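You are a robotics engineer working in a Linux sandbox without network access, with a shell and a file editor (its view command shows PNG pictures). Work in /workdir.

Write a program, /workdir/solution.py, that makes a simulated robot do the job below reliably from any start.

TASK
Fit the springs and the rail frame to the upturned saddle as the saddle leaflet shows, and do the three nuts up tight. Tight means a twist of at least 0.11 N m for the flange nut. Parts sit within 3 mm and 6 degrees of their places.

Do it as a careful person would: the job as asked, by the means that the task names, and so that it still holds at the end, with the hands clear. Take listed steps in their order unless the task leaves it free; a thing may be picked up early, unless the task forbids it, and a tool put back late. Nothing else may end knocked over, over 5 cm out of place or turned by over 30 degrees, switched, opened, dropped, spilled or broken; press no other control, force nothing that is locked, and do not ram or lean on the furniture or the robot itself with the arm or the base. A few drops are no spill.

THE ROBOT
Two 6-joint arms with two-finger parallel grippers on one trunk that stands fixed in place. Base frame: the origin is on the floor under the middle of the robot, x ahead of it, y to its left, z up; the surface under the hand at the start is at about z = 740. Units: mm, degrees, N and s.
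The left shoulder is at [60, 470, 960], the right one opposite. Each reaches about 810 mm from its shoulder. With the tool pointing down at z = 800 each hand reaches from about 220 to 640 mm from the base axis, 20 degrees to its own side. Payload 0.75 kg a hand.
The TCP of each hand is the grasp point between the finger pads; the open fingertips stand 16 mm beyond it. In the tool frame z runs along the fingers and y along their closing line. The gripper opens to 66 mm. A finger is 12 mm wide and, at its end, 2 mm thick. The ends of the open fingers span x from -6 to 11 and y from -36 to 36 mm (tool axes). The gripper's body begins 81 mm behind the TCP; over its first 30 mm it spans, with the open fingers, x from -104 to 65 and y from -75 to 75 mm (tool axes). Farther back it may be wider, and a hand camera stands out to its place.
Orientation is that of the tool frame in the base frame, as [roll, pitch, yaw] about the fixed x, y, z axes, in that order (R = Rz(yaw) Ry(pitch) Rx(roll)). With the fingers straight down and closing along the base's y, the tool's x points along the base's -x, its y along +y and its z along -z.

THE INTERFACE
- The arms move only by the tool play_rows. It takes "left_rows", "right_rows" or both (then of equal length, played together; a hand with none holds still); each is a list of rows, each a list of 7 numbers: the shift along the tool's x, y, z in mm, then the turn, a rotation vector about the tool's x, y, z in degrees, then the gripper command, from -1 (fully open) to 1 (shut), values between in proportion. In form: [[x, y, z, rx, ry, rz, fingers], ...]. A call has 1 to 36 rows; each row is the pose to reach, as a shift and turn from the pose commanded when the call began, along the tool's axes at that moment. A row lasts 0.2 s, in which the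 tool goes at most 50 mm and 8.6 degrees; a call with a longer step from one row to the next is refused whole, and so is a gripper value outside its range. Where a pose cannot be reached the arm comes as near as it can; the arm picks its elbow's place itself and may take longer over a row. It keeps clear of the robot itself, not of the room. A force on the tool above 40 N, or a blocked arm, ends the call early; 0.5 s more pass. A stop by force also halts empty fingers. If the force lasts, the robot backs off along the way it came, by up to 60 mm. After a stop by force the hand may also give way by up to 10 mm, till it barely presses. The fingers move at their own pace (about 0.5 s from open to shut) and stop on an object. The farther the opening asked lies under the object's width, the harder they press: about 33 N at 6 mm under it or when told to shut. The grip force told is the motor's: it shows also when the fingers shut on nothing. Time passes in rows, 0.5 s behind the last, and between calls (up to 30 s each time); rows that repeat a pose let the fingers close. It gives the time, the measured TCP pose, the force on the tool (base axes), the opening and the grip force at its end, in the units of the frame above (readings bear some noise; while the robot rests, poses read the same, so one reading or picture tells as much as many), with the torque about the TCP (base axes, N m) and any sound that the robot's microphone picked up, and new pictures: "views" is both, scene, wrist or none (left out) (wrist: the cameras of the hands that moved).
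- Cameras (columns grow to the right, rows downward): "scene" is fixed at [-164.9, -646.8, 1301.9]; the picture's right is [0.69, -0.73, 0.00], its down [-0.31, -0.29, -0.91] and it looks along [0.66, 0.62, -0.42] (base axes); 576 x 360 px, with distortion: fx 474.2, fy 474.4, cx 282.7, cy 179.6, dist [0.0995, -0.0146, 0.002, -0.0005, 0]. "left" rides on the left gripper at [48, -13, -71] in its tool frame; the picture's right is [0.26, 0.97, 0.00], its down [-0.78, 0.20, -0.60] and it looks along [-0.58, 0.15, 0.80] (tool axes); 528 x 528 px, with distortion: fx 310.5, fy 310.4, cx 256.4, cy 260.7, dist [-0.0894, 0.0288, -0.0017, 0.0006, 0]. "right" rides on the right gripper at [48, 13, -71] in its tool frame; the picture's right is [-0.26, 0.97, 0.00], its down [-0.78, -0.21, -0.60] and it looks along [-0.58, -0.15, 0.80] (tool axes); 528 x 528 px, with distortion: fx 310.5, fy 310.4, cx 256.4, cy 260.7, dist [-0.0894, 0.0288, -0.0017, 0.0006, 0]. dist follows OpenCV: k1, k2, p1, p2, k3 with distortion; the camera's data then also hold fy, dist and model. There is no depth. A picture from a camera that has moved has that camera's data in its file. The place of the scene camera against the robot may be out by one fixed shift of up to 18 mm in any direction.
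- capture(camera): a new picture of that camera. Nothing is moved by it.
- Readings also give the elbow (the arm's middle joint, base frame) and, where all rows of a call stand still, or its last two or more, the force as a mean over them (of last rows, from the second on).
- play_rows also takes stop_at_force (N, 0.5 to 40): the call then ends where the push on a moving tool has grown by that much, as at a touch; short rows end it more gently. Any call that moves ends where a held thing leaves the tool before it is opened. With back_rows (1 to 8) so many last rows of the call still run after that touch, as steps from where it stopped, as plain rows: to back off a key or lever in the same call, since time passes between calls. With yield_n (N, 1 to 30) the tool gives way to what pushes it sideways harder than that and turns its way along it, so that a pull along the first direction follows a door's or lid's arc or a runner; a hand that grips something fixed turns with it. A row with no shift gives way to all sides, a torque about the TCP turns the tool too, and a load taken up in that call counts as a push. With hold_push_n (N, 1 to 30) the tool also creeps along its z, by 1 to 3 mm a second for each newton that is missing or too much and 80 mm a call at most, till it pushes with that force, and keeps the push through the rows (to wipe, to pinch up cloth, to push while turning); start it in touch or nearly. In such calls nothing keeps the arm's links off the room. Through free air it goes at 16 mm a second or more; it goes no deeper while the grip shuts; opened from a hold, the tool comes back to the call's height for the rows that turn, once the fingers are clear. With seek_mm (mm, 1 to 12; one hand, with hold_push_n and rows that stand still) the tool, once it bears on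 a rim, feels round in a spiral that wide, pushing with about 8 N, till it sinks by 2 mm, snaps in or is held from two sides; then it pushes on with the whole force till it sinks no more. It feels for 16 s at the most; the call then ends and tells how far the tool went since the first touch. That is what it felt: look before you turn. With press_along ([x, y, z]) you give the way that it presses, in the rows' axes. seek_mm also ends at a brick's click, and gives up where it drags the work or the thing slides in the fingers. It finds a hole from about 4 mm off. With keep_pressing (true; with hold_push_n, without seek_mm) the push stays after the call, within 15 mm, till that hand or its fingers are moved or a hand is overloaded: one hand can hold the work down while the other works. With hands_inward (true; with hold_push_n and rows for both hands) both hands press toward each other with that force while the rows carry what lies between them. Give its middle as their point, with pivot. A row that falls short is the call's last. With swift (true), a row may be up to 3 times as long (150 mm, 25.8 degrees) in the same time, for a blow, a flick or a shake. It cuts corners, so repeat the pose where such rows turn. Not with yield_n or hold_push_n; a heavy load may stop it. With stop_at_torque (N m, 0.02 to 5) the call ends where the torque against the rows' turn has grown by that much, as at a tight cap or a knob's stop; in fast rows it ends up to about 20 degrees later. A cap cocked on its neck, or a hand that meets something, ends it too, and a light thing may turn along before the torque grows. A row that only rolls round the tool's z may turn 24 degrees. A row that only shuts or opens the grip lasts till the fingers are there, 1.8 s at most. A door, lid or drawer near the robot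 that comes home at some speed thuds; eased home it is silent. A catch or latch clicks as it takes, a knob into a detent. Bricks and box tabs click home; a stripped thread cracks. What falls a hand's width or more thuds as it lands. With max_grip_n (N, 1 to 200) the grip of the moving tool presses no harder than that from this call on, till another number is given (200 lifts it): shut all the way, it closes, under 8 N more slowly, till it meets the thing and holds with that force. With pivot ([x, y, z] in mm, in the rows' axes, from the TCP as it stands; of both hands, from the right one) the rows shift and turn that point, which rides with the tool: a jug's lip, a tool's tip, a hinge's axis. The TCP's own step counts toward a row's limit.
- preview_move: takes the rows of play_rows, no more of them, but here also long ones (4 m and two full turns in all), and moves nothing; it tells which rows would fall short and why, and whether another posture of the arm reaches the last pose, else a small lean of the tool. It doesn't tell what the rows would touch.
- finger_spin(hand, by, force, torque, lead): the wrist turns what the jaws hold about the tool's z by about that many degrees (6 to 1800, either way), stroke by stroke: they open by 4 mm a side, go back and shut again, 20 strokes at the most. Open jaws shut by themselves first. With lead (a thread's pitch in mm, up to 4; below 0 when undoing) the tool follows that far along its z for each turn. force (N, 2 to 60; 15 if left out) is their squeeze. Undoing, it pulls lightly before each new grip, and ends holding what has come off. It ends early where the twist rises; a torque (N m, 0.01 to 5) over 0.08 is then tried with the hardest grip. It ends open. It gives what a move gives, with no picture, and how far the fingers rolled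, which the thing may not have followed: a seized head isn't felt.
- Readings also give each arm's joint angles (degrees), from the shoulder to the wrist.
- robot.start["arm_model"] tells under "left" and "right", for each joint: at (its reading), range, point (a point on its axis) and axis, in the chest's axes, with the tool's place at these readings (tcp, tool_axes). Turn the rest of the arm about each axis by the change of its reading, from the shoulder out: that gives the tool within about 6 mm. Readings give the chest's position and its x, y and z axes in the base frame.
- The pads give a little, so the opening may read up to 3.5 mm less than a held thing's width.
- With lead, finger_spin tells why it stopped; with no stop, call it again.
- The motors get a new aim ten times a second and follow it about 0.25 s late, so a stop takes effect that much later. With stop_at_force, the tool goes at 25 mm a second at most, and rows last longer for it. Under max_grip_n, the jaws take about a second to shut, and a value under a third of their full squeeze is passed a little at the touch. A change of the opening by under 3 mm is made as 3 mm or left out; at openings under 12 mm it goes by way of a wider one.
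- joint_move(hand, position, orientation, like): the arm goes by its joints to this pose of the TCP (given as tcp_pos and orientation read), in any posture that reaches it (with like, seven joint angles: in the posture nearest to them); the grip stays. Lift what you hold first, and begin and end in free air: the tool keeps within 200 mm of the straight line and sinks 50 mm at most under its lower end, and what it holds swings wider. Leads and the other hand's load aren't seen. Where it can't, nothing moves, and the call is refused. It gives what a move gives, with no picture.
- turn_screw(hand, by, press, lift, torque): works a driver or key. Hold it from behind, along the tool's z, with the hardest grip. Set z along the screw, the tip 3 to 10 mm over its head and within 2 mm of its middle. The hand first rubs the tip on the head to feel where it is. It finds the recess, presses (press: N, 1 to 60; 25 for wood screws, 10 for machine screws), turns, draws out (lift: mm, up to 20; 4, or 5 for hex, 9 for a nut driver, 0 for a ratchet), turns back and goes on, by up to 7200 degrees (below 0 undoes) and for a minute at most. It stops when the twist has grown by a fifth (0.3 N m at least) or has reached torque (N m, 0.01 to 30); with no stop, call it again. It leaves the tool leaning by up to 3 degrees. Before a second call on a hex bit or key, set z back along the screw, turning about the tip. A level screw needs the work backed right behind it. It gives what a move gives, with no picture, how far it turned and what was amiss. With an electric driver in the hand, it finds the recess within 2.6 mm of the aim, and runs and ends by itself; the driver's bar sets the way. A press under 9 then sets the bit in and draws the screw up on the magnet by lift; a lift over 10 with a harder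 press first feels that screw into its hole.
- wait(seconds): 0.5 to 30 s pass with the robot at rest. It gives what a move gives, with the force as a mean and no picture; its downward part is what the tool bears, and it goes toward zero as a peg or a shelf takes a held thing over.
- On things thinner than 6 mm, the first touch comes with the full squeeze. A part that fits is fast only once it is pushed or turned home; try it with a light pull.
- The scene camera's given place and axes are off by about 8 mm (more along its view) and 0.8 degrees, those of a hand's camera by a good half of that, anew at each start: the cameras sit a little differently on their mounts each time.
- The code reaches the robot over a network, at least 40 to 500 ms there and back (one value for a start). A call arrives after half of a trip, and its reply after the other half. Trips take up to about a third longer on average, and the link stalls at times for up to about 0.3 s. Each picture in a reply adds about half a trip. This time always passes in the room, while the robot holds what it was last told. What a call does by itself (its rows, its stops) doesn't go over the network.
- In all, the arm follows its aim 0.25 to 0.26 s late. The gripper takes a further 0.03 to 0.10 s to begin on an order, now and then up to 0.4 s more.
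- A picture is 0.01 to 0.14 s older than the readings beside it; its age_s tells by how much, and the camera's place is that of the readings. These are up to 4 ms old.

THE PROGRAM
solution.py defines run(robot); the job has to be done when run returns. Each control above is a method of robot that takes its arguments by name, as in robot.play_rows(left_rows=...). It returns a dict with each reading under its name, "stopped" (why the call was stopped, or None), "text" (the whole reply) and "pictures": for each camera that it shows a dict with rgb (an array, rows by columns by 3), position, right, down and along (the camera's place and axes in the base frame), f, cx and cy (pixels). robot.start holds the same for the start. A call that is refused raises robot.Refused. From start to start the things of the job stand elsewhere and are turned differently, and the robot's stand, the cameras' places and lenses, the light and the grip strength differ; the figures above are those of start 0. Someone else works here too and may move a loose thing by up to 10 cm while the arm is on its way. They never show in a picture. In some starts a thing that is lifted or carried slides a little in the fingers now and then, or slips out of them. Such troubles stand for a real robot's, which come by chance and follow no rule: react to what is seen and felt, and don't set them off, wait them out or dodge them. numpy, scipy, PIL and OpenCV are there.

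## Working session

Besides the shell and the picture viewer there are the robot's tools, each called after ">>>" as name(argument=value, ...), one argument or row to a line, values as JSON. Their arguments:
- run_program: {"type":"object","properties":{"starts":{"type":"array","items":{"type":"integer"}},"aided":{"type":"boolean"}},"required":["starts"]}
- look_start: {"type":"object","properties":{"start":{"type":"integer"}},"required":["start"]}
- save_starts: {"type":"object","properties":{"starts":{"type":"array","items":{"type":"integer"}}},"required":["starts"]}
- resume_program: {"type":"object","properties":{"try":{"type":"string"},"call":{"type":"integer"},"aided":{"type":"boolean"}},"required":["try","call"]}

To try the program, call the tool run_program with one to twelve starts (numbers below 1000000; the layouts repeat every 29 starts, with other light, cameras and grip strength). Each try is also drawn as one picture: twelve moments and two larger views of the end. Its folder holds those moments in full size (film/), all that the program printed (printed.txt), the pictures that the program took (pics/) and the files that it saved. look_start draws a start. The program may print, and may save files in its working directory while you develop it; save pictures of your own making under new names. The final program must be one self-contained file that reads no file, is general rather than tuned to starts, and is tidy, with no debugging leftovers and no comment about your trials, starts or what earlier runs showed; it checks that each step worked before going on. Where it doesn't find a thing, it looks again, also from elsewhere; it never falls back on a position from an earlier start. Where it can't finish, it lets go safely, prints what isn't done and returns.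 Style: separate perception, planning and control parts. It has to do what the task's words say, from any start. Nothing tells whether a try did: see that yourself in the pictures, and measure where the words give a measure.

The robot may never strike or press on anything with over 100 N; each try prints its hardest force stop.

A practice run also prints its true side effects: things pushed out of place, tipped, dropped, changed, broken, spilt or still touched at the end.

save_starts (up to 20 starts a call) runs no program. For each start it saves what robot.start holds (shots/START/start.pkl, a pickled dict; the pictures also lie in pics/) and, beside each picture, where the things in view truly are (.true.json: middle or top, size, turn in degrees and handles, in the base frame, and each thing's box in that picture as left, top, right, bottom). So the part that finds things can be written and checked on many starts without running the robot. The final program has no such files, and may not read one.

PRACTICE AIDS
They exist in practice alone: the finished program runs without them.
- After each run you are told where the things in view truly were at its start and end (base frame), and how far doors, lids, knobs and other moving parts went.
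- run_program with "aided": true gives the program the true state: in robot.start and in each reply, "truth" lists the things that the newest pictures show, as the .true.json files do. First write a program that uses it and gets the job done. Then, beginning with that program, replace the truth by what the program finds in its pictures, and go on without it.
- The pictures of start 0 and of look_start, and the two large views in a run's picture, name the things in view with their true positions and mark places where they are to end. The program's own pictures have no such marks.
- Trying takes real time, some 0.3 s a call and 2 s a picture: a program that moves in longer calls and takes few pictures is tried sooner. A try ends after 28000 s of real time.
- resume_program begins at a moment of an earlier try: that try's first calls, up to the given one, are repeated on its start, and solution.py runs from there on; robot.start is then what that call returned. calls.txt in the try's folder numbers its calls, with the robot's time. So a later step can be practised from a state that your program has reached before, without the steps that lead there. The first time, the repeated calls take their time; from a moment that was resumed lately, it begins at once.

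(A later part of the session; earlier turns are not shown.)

```bash
cd /workdir; cat src/40_kit.py src/50_kinematics.py
```

```text
# ======================================================================================
# The kit. Places are in the board's frame: its origin is the middle of its top, y runs
# from the saddle's nose to its rear
# ======================================================================================

TABLE_Z, BOARD_THICKNESS = 740.0, 9.0
BOARD_HALF = np.array([150.0, 370.0])
TABLE_CORNER = np.array([-205.0, 430.0])
STAND_FRONT, STAND_TOP = 175.0, 825.0       # of the robot's own stand, in the base frame
SADDLE_ON_BOARD = flat_pose(-25, 4, 0)
STUD_TIPS = np.array([(-60, 76, 112.2), (60, 76, 112.2), (0, -94.1, 82.0)])     # in the saddle's frame
PLATE_TOP = 23.2
PLATE = mirrored([(0, 67.9), (60.1, 49.9), (82, 55.8), (86.1, 82), (66, 104), (0, 113.9)])
RIM = [(0, -126.5), (11, -123.5), (18.2, -115), (21, -102), (22.4, -81), (25.2, -59), (31.2, -35.4), (43.1, -10),
       (57, 7.3), (78.4, 28.4), (92, 48), (97.2, 66.5), (94.1, 88), (80, 107.8), (59.6, 118.8), (34.3, 124.9),
       (0, 127.3)]
FRAME_ON_POSTS = flat_pose(-40, -241, 35.5)
FRAME_EYES = np.array([(-60, 76, 0), (60, 76, 0), (0, -94.1, -26.6)])
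TUBE = np.array([0, -7.1, 25.1])
FRAME_LYING = pose((0, 0, 14.5), turn(9.5 * X_AXIS))
NUT_FLATS, NUT_LEAD = 13.0, 1.25
NUT_SLIDES, NUT_SEATS = 7.3, 15.4       # how far below a stud's tip a nut meets the thread, and its seat


def saddle_body():
    solids = [Skirt(RIM, 28.1, 2.5), Prism(PLATE, 21.2, PLATE_TOP, IRON),
              Prism(box(-15, 15, -114.1, -72.2), 21.5, 22.7, IRON), Disc(0, -94.1, 7, 23, 30, STEEL, edges=())]
    solids += [Disc(x, y, 2.65, 24.2, 24.7, BRASS) for x, y in mirrored([(0, 103.8), (28, 99.8), (10, -110.1)])]
    solids += [Disc(x, y, 4, 30, z - 18, STEEL, edges=()) for x, y, z in STUD_TIPS]
    solids += [Disc(x, y, 4, z - 18, z, STEEL, rounding=0.8, edges=("top", "flank")) for x, y, z in STUD_TIPS]
    return Body(solids, SADDLE_ON_BOARD)


def board_body():
    x, y = BOARD_HALF
    solids = [Prism(box(-x, x, -y, y), -BOARD_THICKNESS, 0, LIGHT, edges=("top",), step=5)]
    solids += [Disc(x - 25, y + 5, 7.3, 0, 24.5, LIGHT, rounding=1.0, edges=("top",))
               for x, y in mirrored([(108.5, 57), (61.8, 130), (38.6, -59.3), (0, -139.8)])]
    solids += [Disc(x, y, 8, 0, z, DARK, edges=("flank",)) for x, y, z in carry(FRAME_ON_POSTS, FRAME_EYES)]
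    return Body(solids, np.eye(4))


def surroundings():
    """Points and radii of what is not drawn: the low seats of the parts, the leaflet and what lies beyond it."""
    def patch(xs, ys, z, radius):
        return [(x, y, z, radius) for x in xs for y in ys]

    seats = patch((-95, -20), (190, 330), 6, 11) + patch((56, 63, 70, 77, 84), (253, 317), 6, 4)
    seats += patch((75,), (-177, -239, -301), 6, 7)
    leaflet = [(176 + 0.53 * z, y, z - 9, 10) for z in range(0, 300, 12) for y in range(-490, -59, 14)]
    beyond = patch(range(200, 300, 14), range(-40, 410, 14), 45, 10) + patch(range(90, 300, 14), range(-560, -499, 14), 30, 10)
    return np.array(seats + leaflet + beyond, float)


def floor_height(points):
    on_board = np.all(np.abs(points[..., :2]) < BOARD_HALF + 1, -1)
    on_table = (points[..., 0] > TABLE_CORNER[0] - 8) & (points[..., 1] < TABLE_CORNER[1] + 8)
    return np.where(on_board, 0.0, np.where(on_table, -BOARD_THICKNESS, -200.0))


def frame_solids():
    bends = np.array([(56.5, 63.6, 1.2), (46.4, 47.3, 2.8), (21.1, 23.7, 2.7), (21.1, -36.4, 2.2),
                      (9.6, -67.4, -23.8), (3.5, -87.7, -22.6)])
    solids = [Rod(a * (side, 1, 1), b * (side, 1, 1), 3.0, IRON) for side in (-1, 1) for a, b in zip(bends, bends[1:])]
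    solids += [Disc(x, y, radius, z, z + 3, IRON, bore=5.5, rounding=0.5, edges=("rim", "bore"))
               for (x, y, z), radius in zip(FRAME_EYES, (11.1, 11.1, 13.1))]
    solids += [Prism(box(x, x + 10.5, -18.7, 4.1), -2, 12.4, STEEL, rounding=1.0) for x in (-24.2, 13.7)]
    return solids + [Disc(0, TUBE[1], 14.4, -4, TUBE[2], STEEL, bore=11.3, rounding=0.4, edges=("top",))]


def hexagon(flats):
    return circle(6)[:, :2] * flats / np.sqrt(3)


def ring_probes(radius, heights, count=10):
    return np.concatenate([circle(count) * radius + z * Z_AXIS for z in heights])


class Kind:
    """A sort of part. Its own frame has z up, as it is fitted.

    period: the yaw after which it looks the same (0: round); evidence: the picture layer that shows it;
    inside and outside: points where that layer should and should not show something.
    """

    def __init__(self, name, solids, period, evidence, inside, outside, least_score=0.45, least_share=0.5):
        self.name, self.solids, self.period = name, solids, period
        self.least_score, self.least_share = least_score, least_share
        self.evidence, self.inside, self.outside = evidence, np.array(inside, float), np.array(outside, float)
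        points, radii = Body(solids, np.eye(4)).surface()
        self.height = float(np.max(points[:, 2] + radii))
        self.radius = float(np.max(np.linalg.norm(points[:, :2], axis=1) + radii))


def cup_kind(name, spigot_up):
    flange, spigot = (0, 3) if spigot_up else (6, 0)
    solids = [Disc(0, 0, 21, flange, flange + 3, IRON, bore=4.5),
              Disc(0, 0, 12.8, spigot, spigot + 6, IRON, bore=4.5),
              Ring(0, 0, 21, flange, flange + 3, CREASE, side=1), Ring(0, 0, 4.5, 0, 9, HOLE, side=-1, step=1.0)]
    solids += [Ring(0, 0, 12.7, 0, 9, CREASE, side=1)] if spigot_up else []
    return Kind(name, solids, 0, "plain grey", np.r_[ring_probes(17, [4]), ring_probes(10, [6], 5)], ring_probes(27, [4]))


def spring_kind(name, radius, height):
    """Its outline is a little inside its true size, because the chrome mirrors the wood at its edges."""
    levels = np.linspace(4, height - 2, 4)
    solids = [Disc(0, 0, radius - 0.4, 1.7, height + 0.2, COIL, bore=radius - 4.5, rounding=2.0, edges=("rim", "flank")),
              Ring(0, 0, radius - 2.5, 2, height - 2, WIRE)]
    kind = Kind(name, solids, 0, "coil", ring_probes(radius - 3, levels, 8), ring_probes(radius + 7, levels, 8), 0.25, 0.3)
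    kind.radius, kind.height = radius, height
    return kind


def brace_kind():
    solids = [Disc(x, 0, 10.8, 0, 4, STEEL, bore=5.0, rounding=0.4, edges=("top",)) for x in (-60, 60)]
    solids.append(Prism(box(-53, 53, -8, 8), 0, 4, STEEL, rounding=0.4, edges=("top",)))
    line = np.linspace(-50, 50, 9)
    return Kind("cross brace", solids, 180, "plain grey",
                [(x, y, 4) for x in line for y in (-4, 4)] + [(x, y, 4) for x in (-61, 61) for y in (-8, 8)],
                [(x, y, 3) for x in line for y in (-14, 14)] + [(x, y, 3) for x in (-77, 77) for y in (-3, 0, 3)])


def frame_kind():
    solids = frame_solids()
    rails = np.concatenate([solid.line[2::5] for solid in solids if isinstance(solid, Rod)])
    eyes = np.concatenate([eye + circle(4) * 8.5 for eye in FRAME_EYES])
    beside = np.r_[rails + 10 * X_AXIS, rails - 10 * X_AXIS]
    beside = beside[np.linalg.norm(beside[:, None, :2] - np.r_[rails, [TUBE]][:, :2], axis=2).min(1) > 8]
    return Kind("rail frame", solids, 360, "grey", np.r_[rails, eyes, [(-19, -7, 12), (19, -7, 12)]], beside, 0.15)


LOWER_CUP, UPPER_CUP = cup_kind("lower spring cup", True), cup_kind("upper spring cup", False)
LARGE_SPRING, NOSE_SPRING = spring_kind("large spring", 19.8, 60), spring_kind("nose spring", 11.8, 40)
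FRAME, BRACE = frame_kind(), brace_kind()
NUT = Kind("flange nut", [Disc(0, 0, 9, 0, 2, BRASS, bore=4, step=1.0),
                          Prism(hexagon(NUT_FLATS), 2, 11, BRASS, rounding=0.3, step=1.0)],
           60, "brass", ring_probes(5, [3, 9], 6), ring_probes(15, [6]))


SEATS = {LOWER_CUP: [(-95, 190, 8), (-20, 190, 8)], UPPER_CUP: [(-95, 330, 4), (-20, 330, 4)], BRACE: [(70, 285, 9)],
         NUT: [(75, -177, 8), (75, -239, 8), (75, -301, 8)], FRAME: [tuple(FRAME_ON_POSTS[:3, 3])]}


def support_height(kind, point):
    """The height at which a part of that kind rests there: on its seat, the board or the table."""
    seats = [z for x, y, z in SEATS.get(kind, ()) if length(point[:2] - (x, y)) < 5]
    return seats[0] if seats else float(floor_height(point))


class Part(Body):
    def __init__(self, kind, where):
        super().__init__(kind.solids, where)
        self.kind, self.place = kind, None      # place: its pose in the saddle's frame, once it is fitted

    @property
    def lying(self):
        return abs(self.pose[2, 2]) < 0.7

    def like_poses(self):
        """The poses that it may be taken to have: a spring is the same end for end."""
        flipped = self.pose @ pose((0, 0, self.kind.height), turn(180 * Y_AXIS))
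        return [self.pose, flipped] if self.lying and not self.sharp else [self.pose]


class Step:
    """A part and its place in the saddle's frame.

    gates: the heights over that place at which it has to pass over something, the highest first;
    drop: the height at which it is let go.
    """

    def __init__(self, kind, stud, z, collar=None, drop=0.0):
        x, y, tip = STUD_TIPS[stud]
        self.kind, self.drop, self.tried = kind, drop, False
        self.place = pose({FRAME: (0, 0, z), BRACE: (0, y, z)}.get(kind, (x, y, z)))
        self.gates = [tip - z] + ([collar] if collar else [])
        self.name = kind.name if kind.period > 60 else f"{kind.name} on the {('near', 'far', 'nose')[stud]} stud"


def leaflet_steps():
    """The parts in the order in which the leaflet puts them on."""
    rear = (1, 0)
    return ([Step(LOWER_CUP, stud, PLATE_TOP, drop=4.8) for stud in rear]
            + [Step(LARGE_SPRING, stud, 26.3, collar=6.0) for stud in rear]
            + [Step(UPPER_CUP, stud, 80.2) for stud in rear]
            + [Step(NOSE_SPRING, 2, 22.7, collar=7.3), Step(FRAME, 0, 89.2), Step(BRACE, 0, 92.2)]
            + [Step(NUT, stud, STUD_TIPS[stud, 2] - NUT_SLIDES) for stud in (*rear, 2)])


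# ======================================================================================
# The hand, in the tool's frame
# ======================================================================================

FULL_OPENING = 66.0
FINGERTIP = np.array([4.7, 0.0, 15.7])      # midway between the ends of the two fingers
MOUNTS = {"left": pose((48.2, -12.8, -71), turn((-31.16, -23.98, 72.43))),
          "right": pose((48.2, 12.8, -71), turn((-25.68, -33.36, 100.79)))}
FINGER_CORNERS = [np.array(corners, float) for corners in (      # y counts from the finger's tip outward
    [(10.2, 0.2, 15.7), (-0.8, 0.1, 15.6), (10, 3, 15.7), (-0.8, 3, 15.6),
     (-26, 7, -53), (22, 5.5, -42), (20.5, 26, -40), (-24, 28, -53)],
    [(x, y, z) for y in (5.5, 23.5)
     for x, z in ((22, -40), (27.5, -44), (29.5, -49), (28, -55), (21, -59), (21, -70), (-26, -70), (-26, -53))])]
FINGER_HULLS = [Hull(corners) for corners in FINGER_CORNERS]
FINGER_RIDGES = np.array([[(9.1, 0.23, 15.72), (0.3, 0.13, 15.6)], [(-1.2, 0.24, 14.4), (-19.8, 5.39, -37.2)],
                          [(9.6, 3.75, 12.6), (16.4, 17.67, -20.5)]])


class Hand:
    """The gripper's body as convex pieces. Its camera stands to one side, `sign` along y."""

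    BLOCKS = (((-26, 26), (-75, 75), (-79, -100)), ((-28, 20), (-23, 23), (-100, -140)),
              ((-36, 36), (-36, 36), (-140, -220)), ((-105, -30), (-27, 27), (-90, -138)))

    def __init__(self, sign):
        camera = list(itertools.product((46, 65), (6, 23), (-69, -88))) + [(22, 9, -86), (22, 2, -86), (22, 5, -94)]
        self.pieces = [np.array(list(itertools.product(*spans)), float) for spans in self.BLOCKS]
        self.pieces.append(np.array(camera, float) * (1, sign, 1))
        self.hulls = [Hull(corners) for corners in self.pieces]
        self.corners = np.concatenate(self.pieces)


HANDS = {"left": Hand(-1), "right": Hand(1)}


def finger_frames(opening):
    """Maps from the tool's frame to each finger's."""
    return [(np.array([1, side, 1]), np.array([0, opening / 2, 0])) for side in (1, -1)]


def free_of_fingers(picture, mount, opening):
    """Where the picture is not covered by the fingers."""
    columns, rows = picture.size // 4
    grid = np.stack(np.meshgrid(np.arange(columns), np.arange(rows)), -1).reshape(-1, 2) * 4 + 1.5
    rays = picture.rays(grid) @ picture.pose[:3, :3] @ mount[:3, :3].T
    hidden = np.zeros(len(rays), bool)
    for mirror, shift in finger_frames(opening):
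        for hull in FINGER_HULLS:
            hidden |= hull.hides(mount[:3, 3] * mirror - shift, rays * mirror, 0.6)
    mask = cv2.resize(hidden.reshape(rows, columns).astype(np.uint8), tuple(picture.size), interpolation=cv2.INTER_NEAREST)
    return cv2.dilate(mask, np.ones((9, 9))) == 0


def fit_mount(side, views):
    """The camera's pose in the tool's frame, from pictures of the open fingers (with their openings)."""
    def sight(mount):
        pairs = []
        for picture, opening in views:
            picture = copy.copy(picture)
            picture.pose, outlines = mount, []
            for mirror, shift in finger_frames(opening):
                ridges = (FINGER_RIDGES + shift) * mirror
                for start, end in ridges:
                    line = along(start, end, 1.2)
                    outlines.append(grazing(line, unit(end - start), line - ridges.mean((0, 1)), picture.eye, 0))
            points, normals = (np.concatenate(column) for column in zip(*outlines))
            keep = picture.framed(picture.project(points))
            edges = Edges(picture, points[keep], normals[keep], np.full(keep.sum(), IRON))
            pairs.append((edges, -edges.slopes(picture.eye)))
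        return pairs

    return Fit(sight, [MOUNTS[side]], np.diag([3, 3, 3, 0.3, 0.3, 0.3]))


# ======================================================================================
# The arm as a linkage, and how far it truly is from where its motors read
# ======================================================================================


def spin(axis, angle):
    cos, sin = np.cos(np.radians(angle)), np.sin(np.radians(angle))
    a, b = (axis + 1) % 3, (axis + 2) % 3
    matrix = np.zeros(np.shape(angle) + (3, 3))
    matrix[..., axis, axis] = 1
    matrix[..., a, a], matrix[..., a, b], matrix[..., b, a], matrix[..., b, b] = cos, -sin, sin, cos
    return matrix


def read_pose(reply, side):
    angles = Rotation.from_euler("xyz", reply[side + "_orientation"], degrees=True)
    return pose(reply[side + "_tcp_pos"], angles.as_matrix())


class Linkage:
    """Joints: waist, shoulder, elbow, forearm roll, wrist pitch and tool roll; all zero is stretched out."""

    AXES, LISTED = (2, 1, 1, 0, 1, 0), [0, 1, 3, 4, 5, 6]
    TOOL = np.array([[0, 0, 1], [0, 1, 0], [-1, 0, 0]], float)

    def __init__(self, start, side):
        model = start["arm_model"][side]
        chest = pose(start["chest position"], np.array(start["chest axes"], float).T)
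        points, tcp = carry(chest, model["point"])[self.LISTED], carry(chest, model["tcp"])
        self.shoulder = points[1]
        upper, fore, hand = (length(a - b) for a, b in ((points[2], points[1]), (points[4], points[2]),
                                                        (tcp, points[4])))
        self.links = (0.0, upper, fore, 0.0, hand, 0.0)
        joints = self.solve(read_pose(start, side))
        axes = np.array(model["axis"], float)[self.LISTED] @ chest[:3, :3].T
        signs = np.sign(np.sum(axes * self.chain(joints)[2], 1))
        travel = np.array(model["range"], float)[self.LISTED] - np.array(model["at"])[self.LISTED, None]
        self.low, self.high = np.sort(joints[:, None] + signs[:, None] * travel, 1).T

    def chain(self, joints):
        """The tool's pose, and a point and the direction of each joint's axis."""
        rotation, place, points, axes = np.eye(3), self.shoulder, [], []
        for axis, angle, link in zip(self.AXES, joints, self.links):
            points.append(place)
            axes.append(rotation[:, axis])
            rotation = rotation @ spin(axis, angle)
            place = place + link * rotation[:, 0]
        return pose(place, rotation @ self.TOOL), np.array(points), np.array(axes)

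    def tool(self, joints):
        return self.chain(joints)[0]

    def solve(self, tools):
        """The joints for a pose or a stack of poses; beyond reach the elbow is straight."""
        _, upper, fore, _, hand, _ = self.links
        x, y, z = (tools[..., :3, 3] - hand * tools[..., :3, 2] - self.shoulder).T
        elbow = np.arccos(np.clip((x * x + y * y + z * z - upper ** 2 - fore ** 2) / (2 * upper * fore), -1, 1))
        lift = np.arctan2(z, np.hypot(x, y)) + np.arctan2(fore * np.sin(elbow), upper + fore * np.cos(elbow))
        waist, shoulder, elbow = np.degrees([np.arctan2(y, x), -lift, elbow])
        rest = spin(1, -shoulder - elbow) @ spin(2, -waist) @ tools[..., :3, :3] @ self.TOOL.T
        wrist = np.degrees([np.arctan2(rest[..., 1, 0], -rest[..., 2, 0]), np.arccos(np.clip(rest[..., 0, 0], -1, 1)),
                            np.arctan2(rest[..., 0, 1], rest[..., 0, 2])])
        return np.array([waist, shoulder, elbow, *wrist]).T


class ArmErrors:
    """A Kalman filter from motor readings to the camera's true pose on the board.

    Its states: each joint's fixed offset, each joint's wandering offset, a twist of the arm's base
    and a twist of the camera's mount.
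    """

    OFFSET, WANDER, BASE, MOUNT = (slice(6 * k, 6 * k + 6) for k in range(4))
    OFFSET_SIGMA = np.array([1.5, 1.0, 1.0, 3.0, 2.5, 3.0])
    WANDER_SIGMA = np.array([0.12, 0.15, 0.2, 0.3, 0.3, 0.3])
    BASE_SIGMA = np.array([15.0, 15.0, 3.0, 0.1, 0.1, 2.0])
    MOUNT_SIGMA = np.array([3.0, 3.0, 3.0, 0.4, 0.4, 0.4])
    PICTURE_SIGMA = np.array([0.05, 0.05, 0.05, 0.02, 0.02, 0.02])

    def __init__(self, linkage, mount, base):
        self.linkage, self.mount, self.base = linkage, mount, base
        self.offset, self.wander = np.zeros(6), np.zeros(6)
        self.covariance = np.diag(np.r_[self.OFFSET_SIGMA, self.WANDER_SIGMA, self.BASE_SIGMA, self.MOUNT_SIGMA] ** 2)

    def camera(self, joints):
        return self.base @ self.linkage.tool(joints + self.offset + self.wander) @ self.mount

    def joints_for(self, camera):
        return self.linkage.solve(inverse(self.base) @ camera @ inverse(self.mount)) - self.offset - self.wander

    def moved(self, change):
        """A move makes the wandering offsets less sure; what they were is kept for the short run."""
        way = length(change[:3]) + 0.3 * length(change[3:])
        kept = np.exp(-way / 60 - 0.02 - 0.04 * np.minimum(np.abs(change) / 0.3, 1))
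        self.wander = self.wander * kept
        fade = np.ones(24)
        fade[self.WANDER] = kept
        self.covariance *= np.outer(fade, fade)
        self.covariance[self.WANDER, self.WANDER] += np.diag((1 - kept ** 2) * self.WANDER_SIGMA ** 2)

    def doubting_base(self, shift, angle):
        """A copy that allows for a board that has been pushed."""
        errors = copy.copy(self)
        errors.covariance = self.covariance.copy()
        errors.covariance[self.BASE, self.BASE] += np.diag([shift, shift, 0, 0, 0, angle]) ** 2
        return errors

    def _slopes(self, joints):
        tool, points, axes = self.linkage.chain(joints + self.offset + self.wander)
        tool, points, axes = self.base @ tool, carry(self.base, points), axes @ self.base[:3, :3].T
        eye = carry(tool, self.mount[:3, 3])
        by_joint = np.c_[np.radians(np.cross(axes, eye - points)), axes].T
        by_base = np.eye(6)
        by_base[:3, 3:] = np.radians(np.cross(np.eye(3), eye)).T
        return np.c_[by_joint, by_joint, by_base, np.kron(np.eye(2), tool[:3, :3])]

    def spread(self, joints):
        slopes = self._slopes(joints)
        return np.linalg.cholesky(slopes @ self.covariance @ slopes.T + np.diag(self.PICTURE_SIGMA ** 2))

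    def learn(self, joints, fit):
        prior = (fit.spread @ fit.spread.T)[:6, :6]
        gain = self.covariance @ self._slopes(joints).T @ np.linalg.inv(prior)
        step = gain @ (fit.spread @ fit.steps)[:6]
        self.covariance = self.covariance - gain @ (prior - fit.covariance[:6, :6]) @ gain.T
        self.offset, self.wander = self.offset + step[self.OFFSET], self.wander + step[self.WANDER]
        self.base = nudged(np.eye(4), step[self.BASE]) @ self.base
        self.mount = nudged(self.mount, step[self.MOUNT])
        rest = twist_between(self.camera(joints), fit.pose)
        self.base = shifted(self.base, rest[:3])
```

```bash
cd /workdir; cat src/60_scene.py
```

```text
# ======================================================================================
# Perception: finding the saddle and the parts, and keeping track of them
# ======================================================================================


def evidence_layer(picture, name):
    """From 0 to 1, how much each pixel looks like grey metal, a spring's coils or brass."""
    if name not in picture.evidence:
        if name == "brass":
            layer = (picture.warm - picture.wood - 0.08) / 0.2
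        elif name == "grey":
            layer = (picture.wood - picture.warm - 0.06) / 0.14
        else:
            warmth, pattern = picture.coil_layers(7)
            busy = np.clip((cv2.blur(pattern, (5, 5)) - 0.08) / 0.12, 0, 1)
            grey = np.clip((picture.wood - warmth - 0.06) / 0.14, 0, 1)
            layer = grey * (busy if name == "coil" else 1 - 0.6 * busy)
        picture.evidence[name] = np.clip(layer, 0, 1).astype(np.float32)
    return picture.evidence[name]


class Map:
    """What some pictures show over a rectangle of the board's plane, level by level."""

    CELL, LEVEL, MARGIN = 2.0, 3.0, 56

    def __init__(self, pictures, low, high):
        self.pictures, self.low, self.levels = pictures, np.asarray(low, float), {}
        self.shape = np.ceil(np.subtract(high, low) / self.CELL).astype(int)
        cells = np.stack(np.meshgrid(*(np.arange(-self.MARGIN, n + self.MARGIN) for n in self.shape), indexing="ij"), -1)
        self.grid = self.low + self.CELL * cells

    def level(self, name, z):
        key = name, round(z / self.LEVEL)
        if key not in self.levels:
            points = np.dstack([self.grid, np.full(self.grid.shape[:2], key[1] * self.LEVEL)])
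            total, weight = np.zeros((2, *points.shape[:2]), np.float32)
            for picture in self.pictures:
                pixels = picture.project(points)
                nearness = picture.shows(pixels) * (200 / np.linalg.norm(points - picture.eye, axis=-1)) ** 2
                total += nearness * picture.sample(evidence_layer(picture, name), pixels)
                weight += nearness
            self.levels[key] = total / np.maximum(weight, 1e-6), (weight > 0).astype(np.float32)
        return self.levels[key]

    def _mean(self, name, probes):
        total, seen = np.zeros((2, *self.shape), np.float32)
        for x, y, z in probes:
            i, j = np.clip(np.rint(np.array([x, y]) / self.CELL).astype(int) + self.MARGIN, 0, 2 * self.MARGIN)
            values, shown = self.level(name, z)
            total += values[i:i + self.shape[0], j:j + self.shape[1]]
            seen += shown[i:i + self.shape[0], j:j + self.shape[1]]
        return total / np.maximum(seen, 0.75 * len(probes))

    def peaks(self, name, inside, outside, attitudes, count, apart):
        """The best poses, with their scores, among the attitudes shifted anywhere in the rectangle."""
        scores = np.array([self._mean(name, carry(attitude, inside)) - self._mean(name, carry(attitude, outside))
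                           for attitude in attitudes])
        which, best = scores.argmax(0), scores.max(0)
        places = self.grid[self.MARGIN:-self.MARGIN, self.MARGIN:-self.MARGIN]
        found = []
        for _ in range(count):
            cell = np.unravel_index(best.argmax(), best.shape)
            found.append((float(best[cell]), shifted(attitudes[which[cell]], np.r_[places[cell], 0])))
            best[np.linalg.norm(places - places[cell], axis=-1) < apart] = -1
        return found


def saddle_guesses(picture):
    """Poses of the saddle that would explain a picture whose own pose is as the motors read it."""
    plate = Prism(PLATE, 0, 0, IRON)
    grid = np.array([(x, y, PLATE_TOP) for x in range(-72, 73, 12) for y in range(62, 110, 9)], float)
    core = np.all([plate.covers(grid + shift) for shift in circle(6) * 4], 0)
    nose = [(x, y, PLATE_TOP) for x in (-11, 11) for y in (-104, -92, -79)]
    leather = [(x, y, PLATE_TOP) for x, y in mirrored([(0, 57), (20, 51), (40, 45), (60, 40), (0, 30), (0, 0), (0, -30),
                                                       (0, -60), (30, 120), (60, 115), (85, 98), (96, 70), (25, -90)])]
    picture.wood = float(np.median(picture.warm[picture.free]))
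    seen = Map([picture], picture.eye[:2] - (120, 380), picture.eye[:2] + (380, 380))
    attitudes = [flat_pose(0, 0, TABLE_Z + BOARD_THICKNESS, yaw) for yaw in np.arange(-30, 31, 3)]
    return seen.peaks("grey", np.r_[grid[core], nose], np.array(leather), attitudes, 6, 14)


class Scene:
    """What is known of the board, the saddle and the parts."""

    LOW, HIGH = -BOARD_HALF - (75, 60), BOARD_HALF + (45, 60)
    SLIDES = np.eye(6)[:, [0, 1, 5]]
    BARE_WOOD = np.array([(x, y, 0) for x in range(-140, 141, 14) for y in range(-360, 361, 14)
                          if abs(y) > 140 or abs(x + 25) > 65 + 0.5 * max(y + 20, 0)], float)

    def __init__(self):
        self.board, self.saddle = board_body(), saddle_body()
        self.loose, self.fitted = [], []
        self.shunned = []       # pairs of an arm and a pose of its tool at which a move has failed
        self.surroundings, self.saddle_doubt = surroundings(), np.diag([0.5, 0.5, 0.2]) ** 2

    def bodies(self, but=None):
        return [body for body in [self.board, self.saddle] + self.loose + self.fitted if body is not but]

    def obstacles(self, but=None):
        """Balls (x, y, z, radius) that cover everything standing on the table."""
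        return np.concatenate([self.surroundings] + [np.c_[body.surface()] for body in self.bodies(but)])

    def in_saddle(self, points):
        return self.saddle.solids[0].outer.covers(carry(inverse(self.saddle.pose), points))

    def judge_wood(self, picture, otherwise):
        pixels = picture.project(self.BARE_WOOD)
        pixels = pixels[picture.shows(pixels)]
        picture.wood = float(np.median(picture.sample(picture.warm, pixels[None]))) if len(pixels) > 25 else otherwise

    def locate_camera(self, picture, spread, held=lambda camera: []):
        """Fits the camera's pose and, with it, where the saddle has slid to between its pegs."""
        def sight(camera, saddle):
            picture.pose = camera
            riding = [self.saddle.at(saddle)] + [part.at(saddle @ part.place) for part in self.fitted if part.sharp]
            lying = [body for body in [self.board] + self.loose if body.sharp]
            edges = clear_edges(picture, riding + lying, [body for body in self.bodies() if not body.sharp] + held(camera))
            return [(edges, np.c_[-edges.slopes(picture.eye),
                                  edges.slopes(saddle[:3, 3]) * (edges.owners < len(riding))[:, None]])]

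        start = picture.pose
        fit = Fit(sight, [start, self.saddle.pose], block_diag(spread, self.SLIDES @ np.linalg.cholesky(self.saddle_doubt)))
        picture.pose = start
        return fit

    def follow_saddle(self, fit):
        self.saddle.pose = fit.poses[1]
        for part in self.fitted:
            part.pose = self.saddle.pose @ part.place
        self.saddle_doubt = self.SLIDES.T @ fit.covariance[6:, 6:] @ self.SLIDES + np.diag([0.15, 0.15, 0.06]) ** 2

    def add_fitted(self, part, place):
        """A nut keeps the yaw that it was seen to have."""
        yaw = bearing((inverse(self.saddle.pose) @ part.pose)[:3, 0]) if part.kind is NUT else 0.0
        part.place = place @ flat_pose(0, 0, 0, yaw)
        part.pose = self.saddle.pose @ part.place
        self.fitted.append(part)

    def saddle_touched(self):
        self.saddle_doubt = self.saddle_doubt + np.diag([1.2, 1.2, 0.6]) ** 2

    def refit(self, part, pictures, shift=2.0, rise=1.0, tilt=1.0, yaw=4.0):
        """The part's pose from pictures, near where it is thought to be."""
        spread = np.diag([shift, shift, rise, tilt, tilt, yaw if part.kind.period else 0.0])
        if part.lying:
            spread[5, 5] = yaw
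        middle = carry(part.pose, (0, 0, part.kind.height / 2)) - part.pose[:3, 3]
        spread[:3] += np.radians(np.cross(middle, spread[3:].T)).T
        return fit_body(part, pictures, self.bodies(but=part), spread)

    def pin_down(self, part, pictures, doubt):
        """As refit, but a part that rests squarely on its seat, the board or the table is put at just that height."""
        kind, on_side = part.kind, part.lying and not part.sharp
        best = free = self.refit(part, pictures, doubt, doubt / 2, doubt / 2 + 0.5, doubt)
        middle, axis = carry(free.pose, kind.height / 2 * Z_AXIS), free.pose[:3, 2]
        tilt = swing(axis, axis * (1, 1, 0) if on_side else Z_AXIS)
        sight, best_share = middle - pictures[0].eye, 0.0
        for height in {z for _, _, z in SEATS.get(kind, ())} | (set() if kind is FRAME else {0.0, -BOARD_THICKNESS}):
            rise = height + (kind.radius if on_side else kind.height / 2) - middle[2]
            shift = sight * rise / sight[2]
            if abs(rise) < 13 and length(tilt) < 17 and support_height(kind, middle + shift) == height:
                square = part.at(shifted(turned_about(free.pose, middle, tilt), shift))
                spread = self.SLIDES * (1.5, 1.5, 3.0 if kind.period or on_side else 0.0)
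                fit = fit_body(square, pictures, self.bodies(but=part), spread)
                if fit.share > max(best_share, free.share * (0.8 if abs(rise) < 4 and length(tilt) < 7 else 0.92)):
                    best, best_share = fit, fit.share
        return best

    def find_on_saddle(self, part, picture):
        """The pose of a part near where it ought to be on the saddle; None if the picture does not show it there."""
        kind = part.kind
        if kind is LOWER_CUP:
            return part.pose if shows_rings(part, picture, self.saddle) else None
        fit = self.refit(part, [picture], 1.5, 3.0, 3.0, 20.0 if kind is NUT else 1.0)
        pixels = picture.project(carry(fit.pose, kind.inside))
        pixels = pixels[picture.shows(pixels)]
        filling = picture.sample(evidence_layer(picture, kind.evidence), pixels[None]).mean() if len(pixels) > 4 else 0.0
        return fit.pose if (fit.share + filling) / 2 > 1.2 * kind.least_share else None

    def discover(self, kinds, pictures, low, high, wanted):
        """Adds to the loose parts up to `wanted` of these look-alike kinds that the pictures show in a rectangle."""
        kind, seen, found = kinds[0], Map(pictures, low, high), []
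        for attitudes in resting_attitudes(kind):
            peaks = seen.peaks(kind.evidence, kind.inside, kind.outside, attitudes, wanted + 6, kind.radius / 2 + 8)
            guesses = [(score, Part(kind, where)) for score, where in peaks if score > kind.least_score]
            for score, part in [guess for guess in guesses if not self.overlaps(guess[1])][:wanted + 1]:
                views = best_views(part, pictures)
                if views and kind is LOWER_CUP and not shows_spigot(part, views):
                    part = Part(UPPER_CUP, part.pose)
                if views and part.kind in kinds:
                    part.pose = self.refit(part, views, 4.0, 4.0, 5.0, 20.0 if kind is NUT else 5.0).pose
                    fit = self.pin_down(part, views, 3.0)
                    part.pose = fit.pose
                    if fit.count >= 25 and fit.share > part.kind.least_share:
                        found.append((fit.share + 0.5 * score, part))
        added = []
        for _, part in sorted(found, key=lambda entry: -entry[0]):
            if len(added) < wanted and not self.overlaps(part):
                added.append(part)
                self.loose.append(part)
        return added

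    def overlaps(self, part):
        """Whether something known stands where the part would be."""
        core = carry(part.pose, part.kind.inside)
        studs = carry(self.saddle.pose, STUD_TIPS)
        plate = carry(self.saddle.pose, [(x, y, 0) for x in range(-72, 73, 12) for y in (66, 80, 94)])
        posts = np.array([solid.centre for solid in self.board.solids if isinstance(solid, Disc)])
        if part.kind is not FRAME and np.linalg.norm((np.r_[studs, plate, posts] - core.mean(0))[:, :2], axis=1).min() < 11:
            return True
        for other in self.loose + self.fitted:
            gaps = np.linalg.norm((core[:, None] - carry(other.pose, other.kind.inside))[..., :2], axis=2).min(1)
            middle = length((core.mean(0) - carry(other.pose, other.kind.inside).mean(0))[:2])
            if np.mean(gaps < 6) > 0.5 or (other.kind.period == 0 and middle < other.kind.radius):
                return True
        return False


def shows_spigot(cup, pictures):
    """Whether a cup has the dark ring of a spigot on its upper side."""
    spokes = circle(24)[:, None] * np.arange(9, 19, 0.5)[:, None] + 7 * Z_AXIS
    depths = []
    for picture in pictures:
        pixels = picture.project(carry(cup.pose, spokes))
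        values = picture.sample(picture.bright, pixels)[picture.shows(pixels).all(1)]
        depths += list(1 - values[:, 2:-2].min(1) / np.minimum(values[:, :4].mean(1), values[:, -4:].mean(1)))
    return bool(depths) and np.median(depths) > 0.06


def shows_rings(cup, picture, saddle):
    """Whether the faint rims of a lower cup stand out on the plate, which is of the same iron."""
    contrasts = []
    for radius, z in ((21.0, 3.0), (12.8, 9.0)):
        spokes = carry(cup.pose, circle(48)[:, None] * (radius + np.linspace(-3.75, 3.75, 31))[:, None] + z * Z_AXIS)
        pixels, sights = picture.project(spokes), spokes[:, 15] - picture.eye
        hidden = [struck < np.linalg.norm(sights, axis=1) - 12 for _, struck in saddle.strikes(picture.eye, unit(sights))]
        clear = picture.shows(pixels).all(1) & ~np.any(hidden, 0)
        values = np.log(picture.sample(picture.bright, pixels))
        slopes = np.abs(cv2.blur(values[:, 2:] - values[:, :-2], (1, 3)))[clear]
        contrasts.append(np.median(slopes[:, 10:19].max(1) / (np.median(slopes, 1) + 0.002)) if clear.sum() > 10 else 0.0)
    return np.mean(contrasts) > max(1.7, 330 / length(picture.eye - cup.pose[:3, 3]))


def sits(where, place):
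    """Whether a part is at its place, as far as a picture can tell."""
    miss = twist_between(where, place)
    return length(miss[:2]) < 3.5 and abs(miss[2]) < 3.5 and angle_between(where[:3, 2], place[:3, 2]) < 6


def resting_attitudes(kind):
    """Groups of poses, over the origin, in which a part of that kind may lie."""
    if kind is FRAME:
        return [[flat_pose(0, 0, 0, yaw) @ FRAME_LYING for yaw in range(0, 360, 3)], [pose((0, 0, FRAME_ON_POSTS[2, 3]))]]
    if kind.evidence == "coil":
        on_side = pose((-kind.height / 2, 0, kind.radius - 3), turn(90 * Y_AXIS))
        return [[pose((0, 0, z)) for z in (0, -BOARD_THICKNESS)], [flat_pose(0, 0, 0, yaw) @ on_side for yaw in range(0, 180, 15)]]
    yaws = range(0, 180, 4) if kind is BRACE else [0]
    return [[flat_pose(0, 0, z, yaw) for yaw in yaws for z in (0, 7)]]


def best_views(part, pictures, count=3):
    """The pictures that show the most of a part, and largest."""
    points = carry(part.pose, part.kind.inside)
    shares = [np.mean(picture.shows(picture.project(points))) for picture in pictures]
    worth = [share ** 2 / length(picture.eye - points.mean(0)) for share, picture in zip(shares, pictures)]
    return [pictures[k] for k in np.argsort(worth)[::-1][:count] if shares[k] > 0.45]
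```

```bash
cd /workdir; cat src/70_planning.py
```

```text
# ======================================================================================
# Planning: where the tool goes
# ======================================================================================

DOWN = np.diag([-1.0, 1.0, -1.0])
LEAST_ELBOW = 24.0


def tool_at(tip, yaw, pitch=0.0):
    """The tool with its fingertips at a point, pointing down and by `pitch` toward `yaw`."""
    rotation = spin(2, yaw) @ spin(1, -pitch) @ DOWN
    return pose(tip - rotation @ FINGERTIP, rotation)


def raised(poses, height):
    return pose((0, 0, height)) @ poses


def excess(values, scale):
    return (np.maximum(values, 0) / scale) ** 2


def strain(arm, tools):
    """How awkward a pose, or each of a stack of poses, is for an arm: 0 is easy, infinite out of reach."""
    joints = arm.joints_for(tools)
    room = np.minimum(joints - arm.linkage.low, arm.linkage.high - joints)
    _, _, elbow, forearm, wrist, roll = joints.T
    on_base = inverse(arm.errors.base) @ tools
    corners = on_base[..., :3, :3] @ arm.hand.corners.T + on_base[..., :3, 3:]
    off_stand = np.maximum(corners[..., 0, :] - STAND_FRONT, corners[..., 2, :] - STAND_TOP).min(-1)
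    reachable = (elbow > LEAST_ELBOW) & (wrist > 14) & (room.min(-1) > 4) & (np.abs(forearm) < 110) & (off_stand > 10)
    cost = excess(45 - elbow, 20) + excess(40 - wrist, 15) + excess(30 - room[..., 5], 25) + (roll / 150) ** 2
    return np.where(reachable, cost + excess(28 - off_stand, 10), np.inf)


def outward(arm, point):
    return bearing(np.subtract(point, arm.shoulder))


def viewpoint(arm, point, distance, turn_by=0.0):
    """A pose from which the hand's camera sees the point well clear of the fingers."""
    def option(pitch):
        rotation = tool_at(np.zeros(3), outward(arm, point) + turn_by, pitch)[:3, :3]
        tool = pose(point - rotation @ (arm.mount[:3, 3] * (1, 0, 1) + distance * unit((-0.36, 0, 0.93))), rotation)
        return strain(arm, tool) + ((pitch + 5) / 20) ** 2, tool

    cost, tool = min((option(pitch) for pitch in range(-10, 46, 5)), key=lambda entry: entry[0])
    return tool if np.isfinite(cost) else None


def straight_path(arm, start, end):
    """Joint angles along a straight line of the fingertips. The wrist turns the way its joints allow."""
    first, last = arm.joints_for(start), arm.joints_for(end)
    tips = carry(start, FINGERTIP), carry(end, FINGERTIP)
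    count = 2 + int(max(length(tips[1] - tips[0]) / 8, np.abs(last - first).max() / 2))
    twist = twist_between(start, end)
    path = []
    for share in np.linspace(0, 1, count):
        blend = first + share * (last - first)
        near = length(twist[3:]) < 20 and abs(last[5] - first[5]) < 90
        rotation = turn(share * twist[3:]) @ start[:3, :3] if near else arm.tool_for(blend)[:3, :3]
        joints = arm.joints_for(pose(tips[0] + share * (tips[1] - tips[0]) - rotation @ FINGERTIP, rotation))
        usable = np.abs(joints - blend)[3:].max() < 45 and joints[2] > 12 and abs(joints[5]) < 174
        if not usable:
            return [first + share * (last - first) for share in np.linspace(0, 1, count)]
        path.append(joints)
    return path


def paced(linkage, path, step, swing_step):
    """The path cut into rows of at most so many mm and degrees, with a soft start and end."""
    tools = [linkage.tool(joints) for joints in path]
    twists = np.array([twist_between(a, b) for a, b in zip(tools, tools[1:])])
    costs = np.maximum(np.linalg.norm(twists[:, :3], axis=1) / step, np.linalg.norm(twists[:, 3:], axis=1) / swing_step)
    marks = np.r_[0, np.cumsum(costs + 1e-9)]
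    speeds = next(speeds for speeds in (np.minimum(np.minimum(0.45 * np.arange(1, n + 1), 0.3 * np.arange(n, 0, -1)), 1)
                                        for n in itertools.count(1)) if speeds.sum() >= marks[-1])
    stops = np.cumsum(speeds) / speeds.sum() * marks[-1]
    return np.array([np.interp(stops, marks, column) for column in np.transpose(path)]).T


# ======================================================================================
# Planning: grips, room for the hand, and ways over the obstacles
# ======================================================================================

TIP_HALF_WIDTH = 5.5


def finger_points(corners, opening):
    return np.concatenate([(corners + shift) * mirror for mirror, shift in finger_frames(opening)])


def clearance(hand, tool, openings, balls, between=np.False_):
    """The least gap from the hand to the balls. The fingers ignore those under them or marked as `between`."""
    local = carry(inverse(tool), balls[:, :3])
    gaps = [hull.distance(local) - balls[:, 3] for hull in hand.hulls]
    lowest = carry(tool, finger_points(FINGER_CORNERS[0], openings[0]))[:, 2].min()
    outer = (balls[:, 2] + balls[:, 3] > lowest - 0.8) & ~between
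    for opening in openings:
        folded = np.c_[local[outer, 0], np.abs(local[outer, 1]) - opening / 2, local[outer, 2]]
        gaps += [hull.distance(folded) - balls[outer, 3] for hull in FINGER_HULLS]
    return float(np.concatenate(gaps + [[100.0]]).min())


def floor_gaps(tools, opening):
    """How high the fingers and the hand's body are over the board or the table, for each of a stack of poses."""
    def gaps(points):
        points = points @ tools[:, :3, :3].transpose(0, 2, 1) + tools[:, None, :3, 3]
        return (points[..., 2] - floor_height(points)).min(1)

    return gaps(finger_points(FINGER_CORNERS[0], opening)), gaps(np.r_[HANDS["left"].corners, HANDS["right"].corners])


def pinch(point, yaw, pitch):
    """The tool with the lowest corner of its fingertips level with a point between them."""
    return tool_at(point + TIP_HALF_WIDTH * abs(np.sin(np.radians(pitch))) * Z_AXIS, yaw, pitch)


class Grips:
    """The ways to take a kind of part, as tool poses in its frame.

    spots: where it may be pinched, each with a cost. Grips of one family hold the part alike; `flats` are
    the yaws at which the fingers can close on it; leaning fingers reach `past` the spot.
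    """

    def __init__(self, kind, width, spots, yaws=range(0, 360, 15), pitches=range(0, 41, 5), flats=None, own=None, past=0):
        self.width, tools, costs, families, usable = width, [], [], [], []
        for (index, (point, cost)), yaw, pitch in itertools.product(enumerate(spots), yaws, pitches):
            tool = pinch(point, yaw, pitch) @ pose(past * abs(np.sin(np.radians(pitch))) * Z_AXIS)
            if own is None or min(clearance(hand, tool, (width, width + Berth.SLACK), own) for hand in HANDS.values()) > 1:
                tools.append(tool)
                costs.append(cost + min((pitch / 25) ** 2, 3.0))
                families.append((index, pitch, yaw % kind.period if kind.period > 60 else 0))
                usable.append(flats is None or yaw in flats)
        self.tools, self.costs, self.usable = np.array(tools), np.array(costs), np.array(usable)
        self.family = np.unique(families, axis=0, return_inverse=True)[1].ravel()

    def best_of_families(self, costs):
        best = np.full((self.family.max() + 1, len(costs)), np.inf)
        np.minimum.at(best, self.family, costs.T)
        return best.T


class Berth:
    """A pose at which a part is taken or left, going straight up or down by `rise`.

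    costs: of each grip for each arm; taking, leaving: the least of each family for each arm.
    """

    SLACK = 12.0        # how much wider than the part the fingers are

    def __init__(self, arms, part, where, rise=40.0):
        self.arms, self.part, self.where, self.grips = arms, part, where, GRIPS[part.kind]
        self.tools, self.examined = where @ self.grips.tools, False
        fingers, body = floor_gaps(self.tools, self.grips.width + self.SLACK)
        low = np.where((body > 4) & (fingers > -1), excess(14 - body, 5), np.inf)
        self._set_costs(np.array([strain(arm, self.tools) + strain(arm, raised(self.tools, rise)) for arm in arms])
                        + low + self.grips.costs / 2)

    def _set_costs(self, costs):
        self.costs, self.taking_costs = costs, np.where(self.grips.usable, costs, np.inf)
        self.leaving, self.taking = (self.grips.best_of_families(each) for each in (costs, self.taking_costs))

    def examine(self, scene):
        """Counts the want of room for the hand, and failures of like grips, into the costs."""
        kind, width, balls = self.part.kind, self.grips.width, scene.obstacles(but=self.part)
        apart = np.linalg.norm(balls[:, :2] - self.where[:2, 3], axis=1)
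        near = (apart < 230) & (balls[:, 2] + balls[:, 3] > self.where[2, 3] - 25)
        beneath = apart[near] < (kind.radius + 3 if kind.period <= 60 and self.where[2, 2] > 0.7 else 0)
        balls, crowding = balls[near], np.full(self.costs.shape, np.inf)
        for which, index in np.argwhere(self.costs < min(self.costs.min() + 8, 15)):
            hand, tool = self.arms[which].hand, self.tools[index]
            gap = min(clearance(hand, raised(tool, z), (width, width + self.SLACK), balls, beneath) for z in (0, 14))
            failures = sum(arm is self.arms[which] and length(twist_between(tool, failed) / (40, 40, 40, 22, 22, 22)) < 1
                           for arm, failed in scene.shunned)
            crowding[which, index] = excess(12 - gap, 5) + excess(2 - gap, 1) + 2 * failures if gap > -1.5 else np.inf
        self._set_costs(self.costs + crowding)
        self.examined = True
        return self

    def grip(self, costs, family):
        return self.grips.tools[np.argmin(np.where(self.grips.family == family, costs, np.inf))]


def on_axis(*levels):
    return [(z * Z_AXIS, cost) for z, cost in levels]


SPRING_PITCHES = [*range(-40, 66, 5), 80, 90]
GRIPS = {
    LOWER_CUP: Grips(LOWER_CUP, 42, on_axis((-3.5, 0), (0.4, 2))),
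    UPPER_CUP: Grips(UPPER_CUP, 42, on_axis((2, 0))),
    LARGE_SPRING: Grips(LARGE_SPRING, 39, on_axis((34, 0), (44, 1)), pitches=SPRING_PITCHES, past=5),
    NOSE_SPRING: Grips(NOSE_SPRING, 23.5, on_axis((20, 0), (31, 1)), range(0, 360, 10), SPRING_PITCHES, past=5),
    BRACE: Grips(BRACE, 16, on_axis((-3.5, 0), (0.4, 2)), (0, 180), range(-20, 46, 5)),
    NUT: Grips(NUT, NUT_FLATS, on_axis((3.5, 0)), pitches=range(0, 31, 5), flats=range(30, 360, 60)),
    FRAME: Grips(FRAME, 28.8, [(TUBE * (1, 1, 0) + z * Z_AXIS, cost) for z, cost in ((6, 0), (14.5, 0.5))],
                 range(0, 360, 10), range(-15, 41, 5), own=np.c_[Body(FRAME.solids[:-1], np.eye(4)).surface()])}


class Move:
    """The best way for one arm to carry a part from one berth to another."""

    def __init__(self, source, target):
        totals = source.taking + target.leaving
        which, self.family = np.unravel_index(np.argmin(totals), totals.shape)
        self.arm, self.source, self.target = source.arms[which], source, target
        self.grip = source.grip(source.taking_costs[which], self.family)
        self.goal = self.goal_at(target)

    def goal_at(self, berth):
        """The part's pose at a berth; a round part may be turned to suit the arm."""
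        return berth.where @ berth.grip(berth.costs[berth.arms.index(self.arm)], self.family) @ inverse(self.grip)


def rests(scene, arms, part, count=120):
    """Berths on free parts of the board where a part can be set down."""
    kind, skyline = part.kind, Skyline(scene.obstacles(but=part), 8.0)
    yaws = range(0, kind.period, 20) if kind.period > 60 else [0]
    groups = [[flat_pose(0, 0, 0, yaw) @ (FRAME_LYING if kind is FRAME else np.eye(4)) for yaw in yaws]]
    if part.lying and not part.sharp:
        on_side = pose((-kind.height / 2, 0, kind.radius), turn(90 * Y_AXIS))
        groups.append([flat_pose(0, 0, 0, yaw) @ on_side for yaw in range(0, 360, 30)])
    outline = part.at(np.eye(4)).surface()[0][::3]

    def free(where):
        points = carry(where, outline)
        return (np.all(np.abs(points[:, :2]) < BOARD_HALF - 4) and skyline.shortfall(points * (1, 1, 0)) <= 8.0
                and not scene.in_saddle(points).any())

    berths = []
    for attitudes in groups:
        poses = [shifted(attitude, (x, y, 0)) for attitude in attitudes
                 for x in range(-132, 133, 12) for y in range(-340, 341, 17)]
        shuffled = (poses[index] for index in np.random.default_rng(0).permutation(len(poses)))
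        berths += [Berth(arms, part, where) for where in itertools.islice(filter(free, shuffled), count)]
    return berths


def cheapest_route(scene, layers):
    """The cost and the berths of the cheapest route through one berth of each layer."""
    for _ in range(25):
        costs, routes = np.zeros(len(layers[-1])), [[berth] for berth in layers[-1]]
        for here, there in reversed(list(zip(layers, layers[1:]))):
            onward = np.array([berth.leaving.ravel() for berth in there]) + costs[:, None]
            totals = np.array([berth.taking.ravel() for berth in here]) + onward.min(0)
            nexts = onward.argmin(0)[totals.argmin(1)]
            costs, routes = totals.min(1), [[berth] + routes[index] for berth, index in zip(here, nexts)]
        route = routes[costs.argmin()]
        if np.isinf(costs.min()) or all(berth.examined for berth in route):
            return costs.min(), route
        for berth in {berth for berth in route if not berth.examined}:
            berth.examine(scene)
    return cheapest_route(scene, [[berth for berth in layer if berth.examined] for layer in layers])


def plan_move(scene, arms, parts, where, rise):
    """The first move that brings one of the parts toward a pose, and whether it gets there; None if none does."""
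    detour, best_cost, best = 4.0, np.inf, None
    ends = [([Berth(arms, part, start).examine(scene) for start in part.like_poses()],
             [Berth(arms, part, where, rise).examine(scene)]) for part in parts]
    for stops in range(3):
        for sources, targets in ends:
            if best_cost > detour * stops + 1.5:
                between = [rests(scene, arms, sources[0].part)] * stops if stops else []
                cost, route = cheapest_route(scene, [sources, *between, targets]) if all(between) else (np.inf, None)
                if cost + detour * stops < best_cost:
                    best_cost, best = cost + detour * stops, (Move(*route[:2]), stops == 0)
    return best


class Strokes:
    """The best way to turn a nut: an arm whose hand leans by `pitch` and swings clockwise from `first` to `last`."""

    DEPTH, SPARE, OPENING = 4.0, 12, 27.0       # the fingertips over the nut's foot; spare yaw at both ends

    def __init__(self, scene, arms, nut):
        self.cost, balls = np.inf, scene.obstacles(but=nut)
        foot = nut.pose[:3, 3] - (NUT_SEATS - NUT_SLIDES) * Z_AXIS
        beneath = np.linalg.norm(balls[:, :2] - foot[:2], axis=1) < 15
        for arm, pitch in itertools.product(arms, range(0, 40, 3)):
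            yaws = outward(arm, foot) + np.arange(168, -169, -6)
            tools = np.array([pinch(foot + self.DEPTH * Z_AXIS, yaw, pitch) for yaw in yaws])
            costs = np.maximum(strain(arm, tools), strain(arm, raised(tools, 20)))
            for index in np.flatnonzero(np.isfinite(costs)):
                costs[index] += excess(6 - clearance(arm.hand, tools[index], (self.OPENING,), balls, beneath), 2)
            for sweep in (60, 120, 180, 240, 300):
                windows = np.lib.stride_tricks.sliding_window_view(costs, (sweep + 2 * self.SPARE) // 6 + 1).max(1)
                cost = windows.min() + 240 / sweep + (pitch / 20) ** 2 + pitch * sweep / 1500
                if cost < self.cost:
                    self.cost, self.arm, self.pitch = cost, arm, pitch
                    self.first = yaws[windows.argmin()] - self.SPARE
                    self.last = self.first - sweep


class Skyline:
    """The height of whatever stands within a margin of each place."""

    CELL, LOW, SHAPE = 4.0, np.array([-420.0, -720.0]), (220, 360)

    def __init__(self, balls, margin, least=0.0):
        heights = np.full(self.SHAPE, least, np.float32)
        np.maximum.at(heights, self._cells(balls), balls[:, 2] + balls[:, 3])
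        size = 2 * int((margin + 6) / self.CELL) + 1
        self.heights = cv2.dilate(heights, cv2.getStructuringElement(cv2.MORPH_ELLIPSE, (size, size))) + margin

    def _cells(self, points):
        return tuple(np.clip(np.rint((points[:, :2] - self.LOW) / self.CELL).astype(int), 0, np.array(self.SHAPE) - 1).T)

    def shortfall(self, points):
        return float((self.heights[self._cells(points)] - points[:, 2]).max())


def hand_points(hand, opening):
    """Points all over the lower side of the hand."""
    def edges(corners):
        return np.concatenate([along(a, b, 14) for a, b in itertools.combinations(corners, 2)] + [corners])

    return np.concatenate([finger_points(edges(corners), opening) for corners in FINGER_CORNERS]
                          + [edges(corners) for corners in hand.pieces])


def way_over(arm, end, balls, margin):
    """Joint angles from where the arm is to a pose, arching over the obstacles with what it holds."""
    points = hand_points(arm.hand, arm.opening)
    if arm.held:
        points = np.r_[points, arm.held.at(arm.hold).surface()[0]]
    tools = np.array([arm.tool_for(joints) for joints in straight_path(arm, arm.tool, end)])
    skyline = Skyline(balls, margin, LARGE_SPRING.height - 5)
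    heights = np.array([tool[2, 3] + max(skyline.shortfall(carry(tool, points)), 0) for tool in tools])
    heights = np.minimum(np.maximum.accumulate(heights), np.maximum.accumulate(heights[::-1])[::-1])
    run = np.r_[0, np.cumsum(np.linalg.norm(np.diff(tools[:, :2, 3], axis=0), axis=1))]
    heights = np.maximum(heights, (heights - 1.5 * np.abs(run[:, None] - run)).max(1))
    tools = [within_reach(arm, raised(tool, height - tool[2, 3])) for tool, height in zip(tools, heights)]
    return [arm.joints, *(arm.joints_for(tool) for tool in tools), arm.joints_for(end)]


def within_reach(arm, tool):
    """The pose, leaned outward about the fingertips as far as the arm needs to reach it."""
    tip = carry(tool, FINGERTIP)
    axis = np.cross(unit((tip - arm.shoulder) * (1, 1, 0)), Z_AXIS)
    leaned = (turned_about(tool, tip, angle * axis) for angle in range(0, 40))
    return next((option for option in leaned if arm.joints_for(option)[2] > LEAST_ELBOW - 4), tool)
```

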